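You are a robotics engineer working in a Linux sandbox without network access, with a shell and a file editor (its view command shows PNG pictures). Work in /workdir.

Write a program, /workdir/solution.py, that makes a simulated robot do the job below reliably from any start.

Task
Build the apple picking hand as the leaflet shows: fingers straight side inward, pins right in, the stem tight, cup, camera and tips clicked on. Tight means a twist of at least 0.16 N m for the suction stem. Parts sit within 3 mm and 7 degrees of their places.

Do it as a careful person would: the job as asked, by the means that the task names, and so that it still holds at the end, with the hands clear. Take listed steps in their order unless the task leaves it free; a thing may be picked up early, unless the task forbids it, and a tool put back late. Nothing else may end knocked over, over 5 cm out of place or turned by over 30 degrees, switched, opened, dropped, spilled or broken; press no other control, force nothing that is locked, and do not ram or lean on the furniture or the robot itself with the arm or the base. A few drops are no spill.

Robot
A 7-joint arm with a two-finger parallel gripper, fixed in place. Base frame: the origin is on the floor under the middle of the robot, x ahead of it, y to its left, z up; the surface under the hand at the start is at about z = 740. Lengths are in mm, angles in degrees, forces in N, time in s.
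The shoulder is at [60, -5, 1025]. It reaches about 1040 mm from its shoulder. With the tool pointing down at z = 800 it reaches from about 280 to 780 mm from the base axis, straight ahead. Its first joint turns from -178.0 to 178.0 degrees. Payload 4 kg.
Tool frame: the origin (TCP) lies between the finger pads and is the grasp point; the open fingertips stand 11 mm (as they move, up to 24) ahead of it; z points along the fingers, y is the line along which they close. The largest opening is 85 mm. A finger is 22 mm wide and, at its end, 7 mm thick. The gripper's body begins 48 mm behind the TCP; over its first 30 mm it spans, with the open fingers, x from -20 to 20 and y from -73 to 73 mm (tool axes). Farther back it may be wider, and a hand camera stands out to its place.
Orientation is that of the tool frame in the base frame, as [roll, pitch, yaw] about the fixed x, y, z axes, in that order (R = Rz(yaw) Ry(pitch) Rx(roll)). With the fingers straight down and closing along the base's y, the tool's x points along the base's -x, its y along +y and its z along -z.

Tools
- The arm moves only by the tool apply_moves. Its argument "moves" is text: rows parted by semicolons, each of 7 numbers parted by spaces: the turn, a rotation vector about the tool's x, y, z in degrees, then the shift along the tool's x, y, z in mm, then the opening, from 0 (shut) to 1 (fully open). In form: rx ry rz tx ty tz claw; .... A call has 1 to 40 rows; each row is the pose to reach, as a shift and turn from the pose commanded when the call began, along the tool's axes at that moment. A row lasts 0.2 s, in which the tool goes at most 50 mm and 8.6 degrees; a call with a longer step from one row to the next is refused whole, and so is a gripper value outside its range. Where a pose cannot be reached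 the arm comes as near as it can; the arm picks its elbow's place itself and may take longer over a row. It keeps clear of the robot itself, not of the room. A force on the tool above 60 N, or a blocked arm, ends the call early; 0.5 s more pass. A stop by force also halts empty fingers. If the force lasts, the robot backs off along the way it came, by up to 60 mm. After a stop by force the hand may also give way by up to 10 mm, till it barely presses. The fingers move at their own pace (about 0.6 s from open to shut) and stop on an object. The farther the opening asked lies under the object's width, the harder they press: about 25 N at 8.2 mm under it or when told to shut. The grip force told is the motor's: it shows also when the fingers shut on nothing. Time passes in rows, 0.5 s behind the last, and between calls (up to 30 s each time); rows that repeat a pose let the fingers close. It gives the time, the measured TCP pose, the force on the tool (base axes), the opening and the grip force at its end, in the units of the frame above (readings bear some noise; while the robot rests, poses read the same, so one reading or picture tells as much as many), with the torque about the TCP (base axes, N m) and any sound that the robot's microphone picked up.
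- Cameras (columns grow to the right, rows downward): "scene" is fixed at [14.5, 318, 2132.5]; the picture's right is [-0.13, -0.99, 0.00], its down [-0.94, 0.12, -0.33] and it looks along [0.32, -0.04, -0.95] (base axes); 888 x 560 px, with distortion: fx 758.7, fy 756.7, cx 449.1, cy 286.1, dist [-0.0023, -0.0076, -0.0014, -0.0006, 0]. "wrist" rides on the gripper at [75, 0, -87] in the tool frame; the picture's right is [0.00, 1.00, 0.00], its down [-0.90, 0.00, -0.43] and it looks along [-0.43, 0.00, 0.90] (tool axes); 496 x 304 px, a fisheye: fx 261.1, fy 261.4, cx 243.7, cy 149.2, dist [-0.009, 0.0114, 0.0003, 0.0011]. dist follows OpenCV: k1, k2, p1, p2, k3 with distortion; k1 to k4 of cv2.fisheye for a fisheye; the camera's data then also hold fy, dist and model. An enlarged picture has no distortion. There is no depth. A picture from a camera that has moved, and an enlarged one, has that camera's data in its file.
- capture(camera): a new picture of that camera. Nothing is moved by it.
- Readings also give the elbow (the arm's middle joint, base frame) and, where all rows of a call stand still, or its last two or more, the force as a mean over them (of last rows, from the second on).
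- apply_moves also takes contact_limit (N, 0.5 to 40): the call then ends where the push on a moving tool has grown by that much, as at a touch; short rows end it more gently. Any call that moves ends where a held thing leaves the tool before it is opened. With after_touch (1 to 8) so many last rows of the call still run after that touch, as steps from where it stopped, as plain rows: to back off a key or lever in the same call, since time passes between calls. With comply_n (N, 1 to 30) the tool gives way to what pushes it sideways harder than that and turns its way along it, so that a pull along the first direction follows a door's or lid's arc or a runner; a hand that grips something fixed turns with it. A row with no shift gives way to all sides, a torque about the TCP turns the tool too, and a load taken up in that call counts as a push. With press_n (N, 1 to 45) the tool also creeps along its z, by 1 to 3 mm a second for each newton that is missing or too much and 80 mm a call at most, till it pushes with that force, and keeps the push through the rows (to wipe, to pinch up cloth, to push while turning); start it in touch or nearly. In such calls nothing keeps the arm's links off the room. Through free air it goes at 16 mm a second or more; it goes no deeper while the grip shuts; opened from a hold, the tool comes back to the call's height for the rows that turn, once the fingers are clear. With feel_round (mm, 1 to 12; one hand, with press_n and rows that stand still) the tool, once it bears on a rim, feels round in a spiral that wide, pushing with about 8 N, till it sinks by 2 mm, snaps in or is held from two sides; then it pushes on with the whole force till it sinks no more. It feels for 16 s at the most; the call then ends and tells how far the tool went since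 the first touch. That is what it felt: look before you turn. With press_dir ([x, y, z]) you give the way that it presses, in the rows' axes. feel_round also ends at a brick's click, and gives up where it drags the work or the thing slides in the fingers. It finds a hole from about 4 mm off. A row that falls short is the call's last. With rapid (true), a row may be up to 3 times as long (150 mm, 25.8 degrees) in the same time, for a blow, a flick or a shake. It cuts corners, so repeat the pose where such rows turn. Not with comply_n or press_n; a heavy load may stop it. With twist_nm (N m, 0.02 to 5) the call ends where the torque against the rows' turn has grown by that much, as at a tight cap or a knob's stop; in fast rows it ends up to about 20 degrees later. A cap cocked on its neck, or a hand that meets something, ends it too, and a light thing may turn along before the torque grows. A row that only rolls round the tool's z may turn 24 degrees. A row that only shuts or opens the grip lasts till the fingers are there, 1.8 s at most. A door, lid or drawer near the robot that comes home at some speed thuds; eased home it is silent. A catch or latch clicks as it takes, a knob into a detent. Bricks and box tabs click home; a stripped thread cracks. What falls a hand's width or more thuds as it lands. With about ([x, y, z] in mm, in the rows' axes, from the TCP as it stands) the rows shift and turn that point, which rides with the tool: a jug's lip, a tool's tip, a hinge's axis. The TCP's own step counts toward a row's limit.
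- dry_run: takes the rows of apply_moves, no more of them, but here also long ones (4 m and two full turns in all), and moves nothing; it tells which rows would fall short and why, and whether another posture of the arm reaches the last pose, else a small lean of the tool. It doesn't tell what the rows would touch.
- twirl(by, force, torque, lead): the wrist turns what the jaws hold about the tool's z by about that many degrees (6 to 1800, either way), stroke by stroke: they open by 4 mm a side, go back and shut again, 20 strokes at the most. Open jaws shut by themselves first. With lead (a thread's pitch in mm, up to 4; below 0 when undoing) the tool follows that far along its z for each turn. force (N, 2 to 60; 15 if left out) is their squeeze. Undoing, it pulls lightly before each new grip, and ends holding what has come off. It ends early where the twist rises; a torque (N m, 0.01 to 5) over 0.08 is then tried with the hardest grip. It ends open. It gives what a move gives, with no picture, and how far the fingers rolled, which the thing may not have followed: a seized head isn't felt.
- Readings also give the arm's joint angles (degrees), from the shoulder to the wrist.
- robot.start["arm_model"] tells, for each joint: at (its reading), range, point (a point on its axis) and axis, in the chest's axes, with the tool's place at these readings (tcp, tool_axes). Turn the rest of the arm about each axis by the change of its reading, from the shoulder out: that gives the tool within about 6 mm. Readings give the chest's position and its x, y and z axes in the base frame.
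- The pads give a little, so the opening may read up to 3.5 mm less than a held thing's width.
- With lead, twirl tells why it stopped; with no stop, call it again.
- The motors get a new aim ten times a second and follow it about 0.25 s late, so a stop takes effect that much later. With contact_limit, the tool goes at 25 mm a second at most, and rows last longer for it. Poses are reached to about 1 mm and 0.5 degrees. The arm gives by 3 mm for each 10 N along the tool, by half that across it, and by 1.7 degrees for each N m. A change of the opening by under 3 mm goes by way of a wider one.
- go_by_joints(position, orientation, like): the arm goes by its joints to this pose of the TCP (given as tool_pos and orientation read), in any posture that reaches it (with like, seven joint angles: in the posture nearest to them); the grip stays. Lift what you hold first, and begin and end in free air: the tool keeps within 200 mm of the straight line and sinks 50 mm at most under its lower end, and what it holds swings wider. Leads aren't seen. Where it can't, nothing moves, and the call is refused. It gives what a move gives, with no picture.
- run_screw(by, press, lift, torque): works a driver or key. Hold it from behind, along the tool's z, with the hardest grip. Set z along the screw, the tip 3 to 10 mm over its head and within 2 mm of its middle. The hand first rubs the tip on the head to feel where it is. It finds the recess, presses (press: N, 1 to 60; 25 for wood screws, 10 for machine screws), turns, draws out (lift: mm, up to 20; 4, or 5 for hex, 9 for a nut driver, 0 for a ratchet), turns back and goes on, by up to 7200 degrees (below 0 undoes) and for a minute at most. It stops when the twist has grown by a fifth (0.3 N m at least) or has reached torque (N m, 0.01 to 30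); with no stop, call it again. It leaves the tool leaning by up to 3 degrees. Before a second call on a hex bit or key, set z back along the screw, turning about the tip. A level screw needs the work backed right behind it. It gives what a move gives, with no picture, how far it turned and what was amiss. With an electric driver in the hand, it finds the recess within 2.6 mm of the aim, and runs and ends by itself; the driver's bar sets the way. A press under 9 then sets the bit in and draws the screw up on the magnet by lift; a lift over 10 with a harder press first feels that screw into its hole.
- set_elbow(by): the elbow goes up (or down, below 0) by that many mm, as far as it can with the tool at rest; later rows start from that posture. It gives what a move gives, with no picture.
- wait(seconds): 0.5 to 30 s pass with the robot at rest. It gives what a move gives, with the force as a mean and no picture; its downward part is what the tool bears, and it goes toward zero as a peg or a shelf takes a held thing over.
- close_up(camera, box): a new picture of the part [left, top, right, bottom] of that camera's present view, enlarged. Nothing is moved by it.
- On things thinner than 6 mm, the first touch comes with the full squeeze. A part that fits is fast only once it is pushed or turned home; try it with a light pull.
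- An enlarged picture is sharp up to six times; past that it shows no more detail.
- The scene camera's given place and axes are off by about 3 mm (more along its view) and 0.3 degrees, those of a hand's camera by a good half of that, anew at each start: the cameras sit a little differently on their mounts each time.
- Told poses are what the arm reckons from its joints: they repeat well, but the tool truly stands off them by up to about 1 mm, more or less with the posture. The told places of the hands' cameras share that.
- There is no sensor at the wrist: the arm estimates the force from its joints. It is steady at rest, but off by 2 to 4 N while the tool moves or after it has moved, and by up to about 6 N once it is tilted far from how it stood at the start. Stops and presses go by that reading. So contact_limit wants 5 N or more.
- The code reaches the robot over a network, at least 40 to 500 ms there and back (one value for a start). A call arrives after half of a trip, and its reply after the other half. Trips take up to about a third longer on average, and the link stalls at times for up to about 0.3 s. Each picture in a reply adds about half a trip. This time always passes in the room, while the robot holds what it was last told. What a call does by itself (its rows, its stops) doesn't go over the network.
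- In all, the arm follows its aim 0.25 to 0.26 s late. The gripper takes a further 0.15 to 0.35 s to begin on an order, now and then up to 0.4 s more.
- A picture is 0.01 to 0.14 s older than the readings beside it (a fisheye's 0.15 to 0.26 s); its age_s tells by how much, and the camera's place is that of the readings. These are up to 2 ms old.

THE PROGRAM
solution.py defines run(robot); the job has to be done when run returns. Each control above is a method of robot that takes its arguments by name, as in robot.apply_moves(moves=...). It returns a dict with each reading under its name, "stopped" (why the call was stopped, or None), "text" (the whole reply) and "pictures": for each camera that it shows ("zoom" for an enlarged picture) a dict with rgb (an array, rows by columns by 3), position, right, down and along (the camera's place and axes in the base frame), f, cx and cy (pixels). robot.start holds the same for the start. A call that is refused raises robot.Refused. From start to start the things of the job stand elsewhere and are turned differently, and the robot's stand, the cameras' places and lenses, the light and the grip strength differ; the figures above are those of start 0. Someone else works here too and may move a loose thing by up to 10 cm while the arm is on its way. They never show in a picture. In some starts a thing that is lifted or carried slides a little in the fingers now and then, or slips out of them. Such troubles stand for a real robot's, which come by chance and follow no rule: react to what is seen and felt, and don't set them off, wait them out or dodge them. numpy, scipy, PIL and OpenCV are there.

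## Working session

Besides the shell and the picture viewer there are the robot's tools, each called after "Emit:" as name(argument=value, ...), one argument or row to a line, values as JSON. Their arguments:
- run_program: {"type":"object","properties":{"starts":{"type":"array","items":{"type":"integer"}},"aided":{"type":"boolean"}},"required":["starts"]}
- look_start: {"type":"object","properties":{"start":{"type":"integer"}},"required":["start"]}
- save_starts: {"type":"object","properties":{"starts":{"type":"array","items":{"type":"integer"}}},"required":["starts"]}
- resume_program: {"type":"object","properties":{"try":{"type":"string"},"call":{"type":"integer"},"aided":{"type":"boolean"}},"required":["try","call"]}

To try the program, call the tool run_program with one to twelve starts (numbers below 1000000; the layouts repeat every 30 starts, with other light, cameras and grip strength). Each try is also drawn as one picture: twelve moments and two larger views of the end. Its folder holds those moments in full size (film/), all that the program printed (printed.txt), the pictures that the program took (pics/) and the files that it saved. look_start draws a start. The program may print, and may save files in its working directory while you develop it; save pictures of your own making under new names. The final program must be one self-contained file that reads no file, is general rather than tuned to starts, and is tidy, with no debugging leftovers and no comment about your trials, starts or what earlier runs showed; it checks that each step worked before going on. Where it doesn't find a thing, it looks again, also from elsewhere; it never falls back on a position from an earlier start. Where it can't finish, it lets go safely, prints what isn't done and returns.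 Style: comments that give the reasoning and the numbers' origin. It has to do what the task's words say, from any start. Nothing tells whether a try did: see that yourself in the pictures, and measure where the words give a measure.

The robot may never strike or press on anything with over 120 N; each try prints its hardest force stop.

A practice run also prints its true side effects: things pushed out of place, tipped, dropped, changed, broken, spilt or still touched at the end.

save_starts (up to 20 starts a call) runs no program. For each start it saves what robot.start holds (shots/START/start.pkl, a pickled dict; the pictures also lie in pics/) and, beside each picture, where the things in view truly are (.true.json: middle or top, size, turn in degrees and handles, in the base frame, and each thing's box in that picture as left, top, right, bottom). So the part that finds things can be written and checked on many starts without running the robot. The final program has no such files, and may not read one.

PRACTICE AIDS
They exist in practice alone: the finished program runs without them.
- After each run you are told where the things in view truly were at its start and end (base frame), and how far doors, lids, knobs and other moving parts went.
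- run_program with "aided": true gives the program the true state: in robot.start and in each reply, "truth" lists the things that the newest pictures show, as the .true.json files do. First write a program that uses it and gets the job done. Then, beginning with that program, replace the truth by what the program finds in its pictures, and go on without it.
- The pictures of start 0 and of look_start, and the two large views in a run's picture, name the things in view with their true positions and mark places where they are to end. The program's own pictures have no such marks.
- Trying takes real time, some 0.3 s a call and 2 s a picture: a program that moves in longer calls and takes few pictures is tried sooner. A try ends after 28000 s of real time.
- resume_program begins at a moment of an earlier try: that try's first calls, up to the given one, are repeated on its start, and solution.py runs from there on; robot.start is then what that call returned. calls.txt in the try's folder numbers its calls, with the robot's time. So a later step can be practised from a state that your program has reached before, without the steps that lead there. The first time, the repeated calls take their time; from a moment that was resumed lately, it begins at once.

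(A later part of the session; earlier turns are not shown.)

```bash
cd /workdir; wc -l dev/src/*.py dev/*.py
```

```text
   212 dev/src/10_geom.py
   151 dev/src/20_models.py
   234 dev/src/30_vision.py
   198 dev/src/40_world.py
   231 dev/src/50_arm.py
   214 dev/src/60_plan.py
   409 dev/src/70_task.py
    90 dev/base.py
    20 dev/col.py
    61 dev/dimfit.py
     8 dev/ed.py
    40 dev/f1.py
    40 dev/f2.py
    21 dev/f3.py
   157 dev/geom_old.py
    14 dev/lib.py
    13 dev/mont.py
    26 dev/rect.py
    17 dev/t.py
    76 dev/tail.py
    31 dev/tp.py
    25 dev/ts.py
  2288 total
```

```bash
cd /workdir/dev; cat src/10_geom.py src/20_models.py
```

```text
import collections
import functools
import itertools

import cv2
import numpy as np
from scipy.spatial import ConvexHull
from scipy.spatial.transform import Rotation

# --------------------------------------------------------------------------------------
# Geometry. Poses are 4 x 4 matrices; lengths are in mm and angles in degrees.
# --------------------------------------------------------------------------------------
X, Y, Z = np.eye(3)


def unit(v):
    return v / (np.linalg.norm(v, axis=-1, keepdims=True) + 1e-18)


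def wrap(angle):
    return (angle + 180.0) % 360.0 - 180.0


def heading(v):
    return np.degrees(np.arctan2(v[1], v[0]))


def angle_between(a, b):
    return np.degrees(np.arccos(np.clip(unit(a) @ unit(b), -1, 1)))


def shift(v):
    pose = np.eye(4)
    pose[:3, 3] = v
    return pose


def turn(rotvec):
    pose = np.eye(4)
    pose[:3, :3] = cv2.Rodrigues(np.radians(np.asarray(rotvec, float)))[0]
    return pose


def turn_of(pose):
    return Rotation.from_matrix(pose[:3, :3]).as_rotvec(degrees=True)


def turn_about(point, rotvec):
    return shift(point) @ turn(rotvec) @ shift(-np.asarray(point))


def turn_onto(a, b):
    """The shortest turn that takes direction a to direction b."""
    return unit(np.cross(a, b) + 1e-9 * Y) * angle_between(a, b)


def frame(y, z, origin):
    pose = shift(origin)
    pose[:3, :3] = np.c_[np.cross(y, z), y, z]
    return pose


def inverse(pose):
    back = np.eye(4)
    back[:3, :3] = pose[:3, :3].T
    back[:3, 3] = -pose[:3, :3].T @ pose[:3, 3]
    return back


def place(pose, points):
    return np.asarray(points, float) @ pose[:3, :3].T + pose[:3, 3]


def apart(a, b):
    """The distance and the angle between two poses."""
    return np.linalg.norm(a[:3, 3] - b[:3, 3]), np.linalg.norm(turn_of(inverse(a) @ b))


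def blend(a, b, t):
    """The pose a share t of the way from a to b."""
    pose = a @ turn(t * turn_of(inverse(a) @ b))
    pose[:3, 3] = (1 - t) * a[:3, 3] + t * b[:3, 3]
    return pose


def between(a, b, step, step_angle=7.0):
    """Poses along the straight way from a (left out) to b."""
    length, angle = apart(a, b)
    count = int(max(length / step, angle / step_angle)) + 1
    return [blend(a, b, (k + 1) / count) for k in range(count)]


def grid(reach, step, u=X, v=Y):
    """Offsets that cover a square in the plane of u and v."""
    ticks = np.arange(-int(reach / step), int(reach / step) + 1) * step
    return (ticks[:, None, None] * u + ticks[None, :, None] * v).reshape(-1, 3)


def box(x, y, z):
    """Corners of a box; each side is a (low, high) pair or a half width."""
    spans = [(-s, s) if np.isscalar(s) else s for s in (x, y, z)]
    return np.array(list(itertools.product(*spans)), float)


def ring(radius, z, sides=36):
    a = np.arange(sides) * 2 * np.pi / sides
    return np.c_[radius * np.cos(a), radius * np.sin(a), np.full(sides, z)]


def lathe(*profile, sides=36):
    """Corners of a convex turned solid, from (radius, z) pairs."""
    return np.vstack([ring(radius, z, sides) for radius, z in profile])


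class Shape:
    """A body made of convex solids: it tells its outline, what it hides and how near it is.

    solids bear the body's colour. Those in trim are of another stuff and their edges count
    less. Those in plain only hide and obstruct. marks are closed lines on flat faces
    (points, face normal), such as the rim of a hole.
    """

    def __init__(self, solids, trim=(), plain=(), marks=(), spacing=1.2):
        self.solids = [np.asarray(s, float) for s in (*solids, *trim, *plain)]
        self.painted_corners = np.vstack(solids)
        self.corners = np.vstack(self.solids)
        self.middle = (self.corners.min(0) + self.corners.max(0)) / 2
        self.radius = np.linalg.norm(self.corners - self.middle, axis=1).max()
        planes, edges = [], []
        for k, solid in enumerate(self.solids):
            hull = ConvexHull(solid)
            planes.append(np.unique(np.round(hull.equations, 4), axis=0))
            normals = hull.equations[:, :3]
            for (a, corner), b in np.ndenumerate(hull.neighbors):
                if a < b and normals[a] @ normals[b] < 0.99999:
                    edges.append((*solid[np.delete(hull.simplices[a], corner)], normals[a], normals[b], k))
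        for points, normal in marks:
            edges += [(a, b, normal, normal, 0) for a, b in zip(points, np.roll(points, 1, axis=0))]
        self.planes = np.vstack(planes)
        self.first_plane = np.cumsum([0] + [len(p) for p in planes[:-1]])

        start, end, one, other, owner = map(np.array, zip(*edges))
        counts = np.maximum(1, np.round(np.linalg.norm(end - start, axis=1) / spacing)).astype(int)
        edge = np.repeat(np.arange(len(edges)), counts)
        share = np.concatenate([(np.arange(n) + 0.5) / n for n in counts])[:, None]
        self.points = start[edge] + share * (end - start)[edge]
        self.tangents = unit(end - start)[edge]
        self.faces = np.stack([one, other], axis=1)[edge]
        self.sharp = ((one * other).sum(axis=1) < 0.5)[edge] | (one == other).all(axis=1)[edge]
        self.painted, self.drawn = owner[edge] < len(solids), owner[edge] < len(solids) + len(trim)
        # Two convex solids can only meet along an edge of one of them, so a thinned set of edge
        # points serves to test for collisions.
        points = np.vstack([self.corners, self.points])
        self.probes = points[np.unique(np.round(points / 3.5), axis=0, return_index=True)[1]]

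    def distance(self, points, within):
        """The least distance of the points from the body, up to within; below 0 inside it."""
        low, high = self.corners.min(0) - within, self.corners.max(0) + within
        points = points[((points > low) & (points < high)).all(axis=1)]
        heights = points @ self.planes[:, :3].T + self.planes[:, 3]
        return np.maximum.reduceat(heights, self.first_plane, axis=1).min(initial=within)

    def hides(self, points, eye, grow=-0.08):
        """Whether the sight line from each point to the eye runs through one of the solids."""
        hidden = np.linalg.norm(np.cross(self.middle - eye, unit(points - eye)), axis=1) < self.radius + 3
        points = points[hidden]
        heights = points @ self.planes[:, :3].T + self.planes[:, 3] - grow
        rates = (eye - points) @ self.planes[:, :3].T
        rates[np.abs(rates) < 1e-9] = 1e-9
        crossing = -heights / rates
        enter = np.maximum.reduceat(np.where(rates < 0, crossing, 0), self.first_plane, axis=1)
        leave = np.minimum.reduceat(np.where(rates > 0, crossing, 1), self.first_plane, axis=1)
        hidden[hidden] = (np.maximum(enter, 0) < np.minimum(leave, 1)).any(axis=1)
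        return hidden

    def outline(self, eye, most):
        """Indices of the edge points seen from eye, and for those on a rim the way out of the body."""
        sight = unit(eye - self.points)
        facing = np.einsum('nkj,nj->nk', self.faces, sight)
        rim = (facing > 0).sum(axis=1) == 1
        pick = np.flatnonzero(self.drawn & (rim | (self.sharp & (facing > 0.1).all(axis=1))))
        pick = pick[::len(pick) // most + 1]
        pick = pick[~self.hides(self.points[pick], eye)]
        outward = unit(np.cross(self.tangents[pick], sight[pick]))
        side = np.sign(np.einsum('nkj,nj->n', self.faces[pick], outward)) * rim[pick]
        return pick, outward * side[:, None]


class Body:
    """A shape at a pose."""

    def __init__(self, shape, pose):
        self.shape, self.pose = shape, pose

    @property
    def middle(self):
        return place(self.pose, self.shape.middle)

    @property
    def heights(self):
        return place(self.pose, self.shape.corners)[:, 2]

    def hides(self, points, eye, grow):
        back = inverse(self.pose)
        return self.shape.hides(place(back, points), place(back, eye), grow)

    def touches(self, other, margin):
        if np.linalg.norm(self.middle - other.middle) > self.shape.radius + other.shape.radius + margin:
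            return False
        across = inverse(other.pose) @ self.pose
        return (other.shape.distance(place(across, self.shape.probes), margin) < margin
                or self.shape.distance(place(inverse(across), other.shape.probes), margin) < margin)


# --------------------------------------------------------------------------------------
# The kit and the hand. Sizes were measured in enlarged pictures taken from several sides.
# A part's own frame has its origin at the end that goes in first and z pointing back out.
# --------------------------------------------------------------------------------------
TABLE_Z = 740.0                         # as told; the palm's measured height then corrects it
DISC_HEIGHT = 52.0                      # the palm's disc top, its origin, over the table
FINGER_BEARINGS = (60, 180, 300)        # of the finger sockets, counted from the camera's socket
SLOT_OFFSETS = (-50, 0, 50)             # of the three slots along either rack
ROUND = range(0, 360, 15)               # turns about z that leave a round part the same
LINK = 57.15                            # the gripper's finger link, on whose arc the pads move


class Kind:
    """What is known of a sort of thing.

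    downs: the directions, in its own frame, that can point at the table; the handiest first.
    twins: turns about its z that leave it the same.
    grips: (turn of the grip's frame, width between the pads, lowest z for the pads); the pads
        close along that frame's y. Under that z they would foul the seat.
    seats: its places in the palm's frame. depth: how far it goes in or on from the first touch.
    slots: for a rack, the poses of the parts that it holds, which are of the kind content.
    """

    def __init__(self, name, colour, shape, downs=(-Z,), twins=(0,), grips=(), seats=(), depth=0.0,
                 content=None, slots=()):
        self.name, self.colour, self.shape, self.grips = name, colour, shape, grips
        self.seats, self.depth, self.content, self.slots = seats, depth, content, slots
        self.round = twins is ROUND
        self.twins = np.array([turn(Z * angle) for angle in twins])
        tilts = [turn(turn_onto(np.array(down, float), -Z)) for down in downs]
        self.rests = [shift(-Z * place(tilt, shape.corners)[:, 2].min()) @ tilt for tilt in tilts]


@functools.lru_cache(maxsize=None)
def stocked(rack, numbers):
    """The shape of a rack with parts in the slots of these numbers, and those parts' coloured corners."""
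    slots, part = [rack.slots[number] for number in numbers], rack.content.shape
    return (Shape(rack.shape.solids + [place(slot, solid) for slot in slots for solid in part.solids], spacing=2),
            np.vstack([place(slot, part.painted_corners) for slot in slots]))


def bevelled_box(x, y, low, high, bevel):
    inner = (low + bevel, high - bevel)
    return np.vstack([box(x, y - bevel, inner), box(x - bevel, y, inner),
                      box(x - bevel, y - bevel, (low, high))])


def hole(centre, normal, radius):
    return place(shift(centre) @ turn(turn_onto(Z, normal)), ring(radius, 0, 24)), normal


def palm_shape():
    sockets = [turn(Z * bearing) for bearing in FINGER_BEARINGS]
    disc, neck = lathe((60, -10), (60, 0), sides=72), lathe((10.5, 0), (10.5, 33))
    pin_holes = [hole(place(socket, (radius, 0, 10)), side * socket[:3, 0], 3)
                 for socket in sockets for radius, side in ((34.6, -1), (57.4, 1))]
    return Shape([disc, neck] + [place(socket, box((34.6, 57.4), 13.4, (0, 25))) for socket in sockets],
                 trim=[box((36.6, 53.4), 10.4, (0, 12)), box(54.5, 54.5, (-DISC_HEIGHT, -45))],
                 plain=[lathe((22, -45), (22, -10), sides=12)],
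                 marks=[hole(33 * Z, Z, 7.6)] + pin_holes, spacing=2)


def leaflet_shape():
    """A board 420 mm wide that leans back on a prop; the origin is under its lower edge."""
    board = [(152 * t + depth, side, 264 * t + 1)
             for t in np.linspace(0, 1, 9) for side in (-210, -70, 70, 210) for depth in (0, 3)]
    prop = [(x, side, z) for x, z in ((10, 0), (192, 0), (156, 255)) for side in (-200, 200)]
    return Shape([board], plain=[prop], spacing=5)


FILTER = Kind('air filter', 'pale', Shape([lathe((5, 0), (6, 1), (6, 25), (5, 26))]),
              downs=(-Z, X), twins=ROUND, grips=[(np.eye(4), 12, 17)], seats=[shift(19 * Z)], depth=14)
STEM = Kind('suction stem', 'green',
            Shape([lathe((16, 0), (16, 19.5), (13.9, 24.4)), lathe((4.45, 24.4), (4.45, 35), (3.5, 36))]),
            downs=(-Z, X), twins=ROUND, grips=[(np.eye(4), 31, 5)], seats=[shift(25 * Z)], depth=20)
CUP = Kind('suction cup', 'orange',
           Shape([lathe((12, 0), (12, 11)), lathe((12, 11), (17, 17), (13, 21)),
                  lathe((13, 21), (17, 25), (13, 29)), lathe((13, 29), (20, 38))]),
           downs=(-Z, (1, 0, -0.14), Z), twins=ROUND,
           grips=[(np.eye(4), 39, 24), (shift(38 * Z) @ turn(180 * Y), 35, 8)],
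           seats=[shift(50 * Z)], depth=11)
CAMERA = Kind('camera', 'dark',
              Shape([bevelled_box(14, 8, 10, 30, 1.2)], trim=[lathe((6, 30), (6, 35)), box(6, 4, (0, 10))]),
              downs=(-Z, Y, X, Z), twins=(0, 180),
              grips=[(turn(90 * Z), 28, 15), (np.eye(4), 16, 15), (shift(35 * Z) @ turn(180 * Y), 16, 10)],
              seats=[shift((45, 0, 2)) @ turn(90 * Z)], depth=10)
# A finger's straight side faces its -x, so these seats have it inward. Its second grip is across
# the straight and the sloped side, which meet at 10.7 degrees.
FINGER = Kind('finger', 'blue',
              Shape([np.vstack([box((-7, 20), 11, (26, 26)), box(7, 8, (95, 95))]), box(7, 9, (0, 26)),
                     lathe((4.5, 95), (4.5, 104.5), (3, 106))]),
              downs=(-X, (1, 0, 0.19), (0, 1, 0.043), (0, -1, 0.043)),
              grips=[(turn(angle * Z), 18.4, 68) for angle in (0, 180)]
              + [(shift(8.9 * X) @ turn(-5.35 * Y) @ turn(angle * Z), 19, 68) for angle in (90, 270)],
              seats=[turn(Z * bearing) @ shift(46 * X) for bearing in FINGER_BEARINGS], depth=25)
PIN = Kind('pin', 'red',
           Shape([lathe((6.5, 26), (6.5, 41), (5.1, 43))], trim=[lathe((0.7, 0), (2.5, 3), (2.5, 26))]),
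           downs=(X, Z), twins=ROUND, grips=[(np.eye(4), 13, 30), (shift(43 * Z) @ turn(180 * Y), 13, 5)],
           seats=[turn(Z * bearing) @ shift((31.4, 0, 10)) @ turn(90 * Y) for bearing in FINGER_BEARINGS],
           depth=26)
TIP = Kind('finger tip', 'yellow', Shape([lathe((9.5, 0), (9.5, 13.5), (8.95, 17.9), (6.5, 21.8), (3, 23.4))]),
           downs=(-Z, X), twins=ROUND, grips=[(np.eye(4), 19, 3)],
           seats=[seat @ shift(95 * Z) for seat in FINGER.seats], depth=11)
PARTS = (FILTER, STEM, CUP, CAMERA, FINGER, PIN, TIP)       # in the leaflet's order

PALM = Kind('palm', 'pale', palm_shape())
LEAFLET = Kind('leaflet', 'pale', leaflet_shape())
HOLDER = Kind('camera holder', None, Shape([box(25, 25, (0, 12)), box(10.4, 8.4, (12, 24))], spacing=2))
FINGER_RACK = Kind('finger rack', None,
                   Shape([box(80, 30, (0, 12))] + [box(10.8, 12.8, (12, 28)) + X * x for x in SLOT_OFFSETS],
                         spacing=2),
                   content=FINGER, depth=16,
                   slots=[shift((x, 0, 12)) @ turn(Z * angle) for angle in (0, 180) for x in SLOT_OFFSETS])
# The pins' heads hang down by 3 degrees in the play of their holes.
PIN_RACK = Kind('pin rack', None,
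                Shape([box(30, 75, (0, 12))] + [box((1, 23), 12, (12, 44.2)) + Y * y for y in SLOT_OFFSETS],
                      spacing=2),
                content=PIN, depth=26, slots=[shift((25, y, 35)) @ turn(-93 * Y) for y in SLOT_OFFSETS])


def fingertip(opening):
    """How far the fingertips stand ahead of the TCP."""
    return np.sqrt(LINK ** 2 - (opening / 2 - 5.5) ** 2) - 31.3


def link(a, b, radius, half_width):
    """A bar of the gripper between two joints, given by their (y, z) in the tool frame."""
    return np.array([(x, y + dy, z + dz) for y, z in (a, b) for dy, dz, _ in ring(radius, 0, 8)
                     for x in (-half_width, half_width)])


@functools.lru_cache(maxsize=200)
def jaws_shape(opening):
    inner, tip = opening / 2, fingertip(opening)
    corner = [(6 + 5 * np.cos(a), tip - 5 + 5 * np.sin(a)) for a in np.radians([0, 30, 60, 90])]
    pad = np.array([(side * x, y, z) for x, z in corner + [(11, tip - 37.5)]
                    for side in (-1, 1) for y in (inner, inner + 6.65)])
    knuckle, outer_joint = (inner + 7.5, tip - 46), (inner + 25.5, tip - 52)
    bones = [box(7.5, (inner + 6.5, inner + 13.5), (tip - 45, tip - 6)), link(knuckle, (13, -79), 7, 20),
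             link(knuckle, outer_joint, 7, 14), link(outer_joint, (58, -66 - opening / 4), 8, 14)]
    body = np.vstack([box(17, 20, (-50, -50)), box(20, 42, (-85, -85))])
    mirror = np.array([1, -1, 1])
    return Shape([pad, pad * mirror], plain=bones + [bone * mirror for bone in bones] + [body], spacing=1.5)


# What rides behind the jaws, drawn 4 mm too large: the wrist, its fittings and the camera.
WRIST = Shape([lathe((42, -85), (42, -140), sides=16), lathe((52, -140), (52, -365), sides=16),
               box((-58, -27), 20, (-127, -82)), box((60, 102), 16, (-123, -81)),
               box((30, 90), 16, (-142, -110)), box((28, 81), 49, (-172, -138))], spacing=6)
```

```bash
cd /workdir/dev; cat src/30_vision.py
```

```text
# --------------------------------------------------------------------------------------
# Seeing. Colour tells where to look for a thing; its pose comes from laying its shape's
# edges on the picture's edges, since the cameras give no depth.
# --------------------------------------------------------------------------------------
EDGE_FLOOR = 3.5        # grey levels per pixel: a weaker edge is lost in the pictures' grain
LIKELY = 0.35           # a match this good is kept clear of and worth a closer look
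SURE = 0.6              # a match this good is the thing


def colour_masks(rgb):
    """Where each of the kit's colours shows. The brown table is the yardstick for light and cast."""
    smooth = cv2.GaussianBlur(rgb, (0, 0), 0.8).astype(np.float32) / 255
    hue, sat, val = cv2.split(cv2.cvtColor(smooth, cv2.COLOR_RGB2HSV))
    brown = (hue > 5) & (hue < 40) & (sat > 0.2) & (sat < 0.55) & (val > 0.15)
    table_sat, table_val = (np.median(c[brown] if brown.any() else c) for c in (sat, val))
    colourless = ((hue > 170) & (hue < 330)) | (sat < 0.2) | (val < 0.3 * table_val)
    return {'yellow': (hue > 40) & (hue < 68) & (sat > 0.55) & (val > 0.1),
            'green': (hue > 118) & (hue < 175) & (sat > 0.4) & (val > 0.05),
            'blue': (hue > 200) & (hue < 240) & (sat > 0.5) & (val > 0.12),
            'red': ((hue > 335) | (hue < 6)) & (sat > 0.52) & (val > 0.12),
            'orange': (hue > 8) & (hue < 32) & (sat > table_sat + 0.17) & (val > 0.2),
            'brown': ((hue < 50) | (hue > 330)) & (sat > 0.1),
            'grey': sat < 0.22,
            'pale': (sat < 0.22) & (val > 0.75 * table_val),
            'dark': (val < 0.75 * table_val) & colourless & (sat < 0.55)}


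def blobs(mask, bridge=5):
    """The patches of a mask as convex polygons, the largest first; gaps under bridge pixels don't part them."""
    mask = cv2.morphologyEx(mask.astype(np.uint8), cv2.MORPH_OPEN, np.ones((3, 3), np.uint8))
    _, labels = cv2.connectedComponents(cv2.dilate(mask, np.ones((bridge, bridge), np.uint8)))
    groups = collections.defaultdict(list)
    for contour in cv2.findContours(mask, cv2.RETR_EXTERNAL, cv2.CHAIN_APPROX_SIMPLE)[0]:
        groups[labels[contour[0, 0, 1], contour[0, 0, 0]]].append(contour)
    hulls = [cv2.convexHull(np.vstack(group))[:, 0].astype(np.float32) for group in groups.values()]
    return sorted((hull for hull in hulls if cv2.contourArea(hull) > 8), key=cv2.contourArea, reverse=True)


def centroid(polygon):
    moments = cv2.moments(polygon)
    return np.float32([moments['m10'], moments['m01']]) / np.float32(moments['m00'] + 1e-9)


class View:
    """An enlarged picture, which has no distortion, and the pose of its camera."""

    def __init__(self, picture, pose, screens):
        self.rgb, self.pose = np.asarray(picture['rgb'], np.uint8), pose
        self.screens = screens          # the robot's own bodies, which hide things
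        self.focal, self.centre = picture['f'], np.array([picture['cx'], picture['cy']])
        self.size = np.array(self.rgb.shape[1::-1])
        self.smooth = cv2.GaussianBlur(self.rgb.astype(np.float32), (0, 0), 0.9)
        self.masks = colour_masks(self.rgb)
        # The edges' directions as doubled angles, so that light-to-dark and dark-to-light agree,
        # while grain averages out to nothing. Strong edges count no more than plain ones.
        gx, gy = (cv2.Sobel(self.smooth, -1, *order, scale=0.125) for order in ((1, 0), (0, 1)))
        doubled = np.dstack([(gx * gx - gy * gy).sum(axis=2), 2 * (gx * gy).sum(axis=2)])
        strength = (gx * gx + gy * gy).sum(axis=2, keepdims=True) + (1.5 * EDGE_FLOOR) ** 2
        self.grain = cv2.GaussianBlur(doubled / strength, (0, 0), 1.2)

    @property
    def eye(self):
        return self.pose[:3, 3]

    def project(self, points):
        local = (points - self.eye) @ self.pose[:3, :3]
        return self.centre + self.focal * local[..., :2] / np.maximum(local[..., 2:], 1.0)

    def cast(self, pixel, height):
        """The point at that height which shows at this pixel."""
        ray = self.pose[:3, :3] @ np.append((pixel - self.centre) / self.focal, 1)
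        return self.eye + ray * (height - self.eye[2]) / min(ray[2], -0.05)

    def scale(self, point):
        """Pixels per mm at this point."""
        return self.focal / max((point - self.eye) @ self.pose[:3, 2], 60.0)

    def frames(self, pixels):
        return ((pixels > 3) & (pixels < self.size - 4)).all(axis=-1)

    def read(self, image, pixels):
        column, row = np.moveaxis(np.clip(pixels + 0.5, 0, self.size - 1).astype(int), -1, 0)
        return image[row, column]

    def hull(self, points):
        """The convex polygon of pixels that these points span, or None if they are behind the camera."""
        points = points[(points - self.eye) @ self.pose[:3, 2] > 15]
        return cv2.convexHull(self.project(points).astype(np.float32))[:, 0] if len(points) else None

    def cover(self, bodies, grow=3):
        """The pixels that these bodies take up when grown by so many mm."""
        canvas = np.zeros(self.rgb.shape[:2], np.uint8)
        for points in (place(body.pose, solid) for body in bodies for solid in body.shape.solids):
            hull = self.hull(points)
            if hull is not None:
                hull = np.round(hull).astype(np.int32)
                cv2.fillConvexPoly(canvas, hull, 1)
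                cv2.polylines(canvas, [hull], True, 1, 1 + int(2 * grow * self.scale(points.mean(axis=0))))
        return canvas > 0

    def lay_on(self, blob, corners, pose):
        """Shift a pose over the table till these corners of it show centred on the blob.

        Gives the share by which the two then overlap, and the new pose.
        """
        centre = place(pose, corners).mean(axis=0)
        target = self.cast(centroid(blob), centre[2])
        pose = shift(target - centre) @ pose
        hull = self.hull(place(pose, corners))
        if hull is not None:
            pose = shift(target - self.cast(centroid(hull), centre[2])) @ pose
        return self.overlap(blob, place(pose, corners)), pose

    def overlap(self, blob, points):
        hull = self.hull(points)
        if hull is None or len(hull) < 3:
            return 0.0
        shared = cv2.intersectConvexConvex(hull, blob)[0]
        return shared / (cv2.contourArea(blob) + cv2.contourArea(hull) - shared)

    def edges(self, body, others, most=900):
        return Edges(self, body, others, most)

    def sweep(self, shape, poses, offsets, others, colour=None):
        """Of all these poses with all these offsets, the one whose edges the picture shows best."""
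        best, best_score = poses[0], -np.inf
        for pose in poses:
            edges = self.edges(Body(shape, pose), others, most=200)
            pixels = self.project(edges.points + offsets[:, None])
            nx, ny = edges.normals.T
            doubled = np.c_[nx * nx - ny * ny, 2 * nx * ny]
            votes = (self.read(self.grain, pixels) * doubled).sum(axis=2)
            if colour:
                votes += 0.5 * edges.bounds(self.masks[colour], pixels)
            scores = (votes * self.frames(pixels)).sum(axis=1) / (len(edges.points) + 10)
            if scores.max() > best_score:
                best, best_score = shift(offsets[scores.argmax()]) @ pose, scores.max()
        return best

    def fit(self, body, others, play, axes=None, start=None, reaches=(5, 3, 2, 2)):
        """The pose that lays the body's edges on the picture's.

        play is how far it may be from its present pose: three shifts and three turns in the
        frame axes (if left out, the base's axes through its middle). The search begins at start.
        """
        axes = shift(body.middle) if axes is None else axes
        pose = body.pose if start is None else start
        # Neighbouring edge points err alike, so the play is made to weigh as much as four.
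        stiffness = 4 / np.square(play)
        for reach in reaches:
            edges = self.edges(Body(body.shape, pose), others)
            if len(edges.points) < 12:
                break
            gaps, found = edges.gaps(reach)
            arms = edges.points - axes[:3, 3]
            motions = [*axes[:3, :3].T, *(np.radians(np.cross(axis, arms)) for axis in axes[:3, :3].T)]
            slopes = np.stack([((self.project(edges.points + 0.01 * motion) - edges.pixels)
                                * edges.normals).sum(axis=1) / 0.01 for motion in motions], axis=1)
            moved = inverse(axes) @ pose @ inverse(body.pose) @ axes
            so_far, step = np.r_[moved[:3, 3], turn_of(moved)], np.zeros(6)
            for _ in range(10):
                misses = (gaps - slopes @ step) / max(reach / 4, 0.5)
                weighted = slopes.T * found * np.where(edges.painted, 1, 0.3) / (1 + misses ** 2)
                step = np.linalg.solve(weighted @ slopes + np.diag(stiffness),
                                       weighted @ gaps - stiffness * so_far)
            pose = axes @ shift(step[:3]) @ turn(step[3:]) @ inverse(axes) @ pose
        return pose

    def match(self, body, others, colour=None):
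        """From 0 to 1, how well the picture bears the body out: by its edges and its colour."""
        edges = self.edges(body, others)
        if len(edges.points) < 12:
            return 0.0
        gaps, found = edges.gaps(3)
        support = np.mean(found & (np.abs(gaps) < max(1.2, 0.4 * self.scale(body.middle))))
        if colour is None or edges.border.sum() < 8:
            return support
        return np.sqrt(support * edges.bounds(self.masks[colour], edges.pixels)[edges.border].mean())


class Edges:
    """The points on a body's edges that a view should show, past the robot and the other bodies."""

    def __init__(self, view, body, others, most):
        shape, self.view, self.body = body.shape, view, body
        pick, outward = shape.outline(place(inverse(body.pose), view.eye), most)
        points = place(body.pose, shape.points[pick])
        seen = view.frames(view.project(points))
        for other in (*view.screens, *others):
            if seen.any():
                seen[seen] = ~other.hides(points[seen], view.eye, grow=-0.3)
        self.share_seen = seen.mean() if len(seen) else 0.0
        pick, self.points = pick[seen], points[seen]
        self.outward, self.painted = outward[seen] @ body.pose[:3, :3].T, shape.painted[pick]
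        self.pixels = view.project(self.points)
        ahead = view.project(place(body.pose, shape.points[pick] + 0.1 * shape.tangents[pick]))
        self.along = unit(ahead - self.pixels)
        self.normals = self.along[:, ::-1] * (1, -1)

    def step_out(self):
        """A step that gets clear of an edge's blur, and of the shading at a round rim."""
        return self.outward * max(2.5 / self.view.scale(self.body.middle), 1.5)

    def border(self):
        """Which points lie on the border of the body's coloured patch."""
        outside = ~self.body.hides(self.beyond(self.points + self.step_out), self.view.eye, grow=0)
        return self.painted & self.outward.any(axis=1) & outside

    def beyond(self, points):
        return points + unit(points - self.view.eye) * 2 * self.body.shape.radius

    def bounds(self, mask, pixels):
        """Whether each border point, if it showed at pixels, has the mask inside it and not outside."""
        step = self.view.project(self.points + self.step_out) - self.pixels
        return self.border & self.view.read(mask, pixels - step) & ~self.view.read(mask, pixels + step)

    def gaps(self, reach):
        """How many pixels along its normal each point is from an edge, and whether there is one."""
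        ticks = np.arange(-reach - 1, reach + 1.01, 0.5)
        line = self.pixels[:, None] + ticks[:, None] * self.normals[:, None]
        profile = sum(cv2.remap(self.view.smooth, (line + aside * self.along[:, None]).astype(np.float32),
                                None, cv2.INTER_CUBIC, borderMode=cv2.BORDER_REPLICATE)
                      for aside in (-1.5, 0, 1.5)) / 3
        slope = np.linalg.norm(profile[:, 2:] - profile[:, :-2], axis=2)
        before, here, after, ticks = slope[:, :-2], slope[:, 1:-1], slope[:, 2:], ticks[2:-2]
        peaks = (here > before) & (here >= after) & (here > EDGE_FLOOR)
        merit = peaks * np.minimum(here, 25) * np.exp(-0.5 * (ticks / reach) ** 2)
        at = np.arange(len(merit)), merit.argmax(axis=1)
        bend = np.minimum(before[at] - 2 * here[at] + after[at], -1e-3)
        return ticks[at[1]] + np.clip(0.25 * (before[at] - after[at]) / bend, -0.5, 0.5), peaks[at]
```

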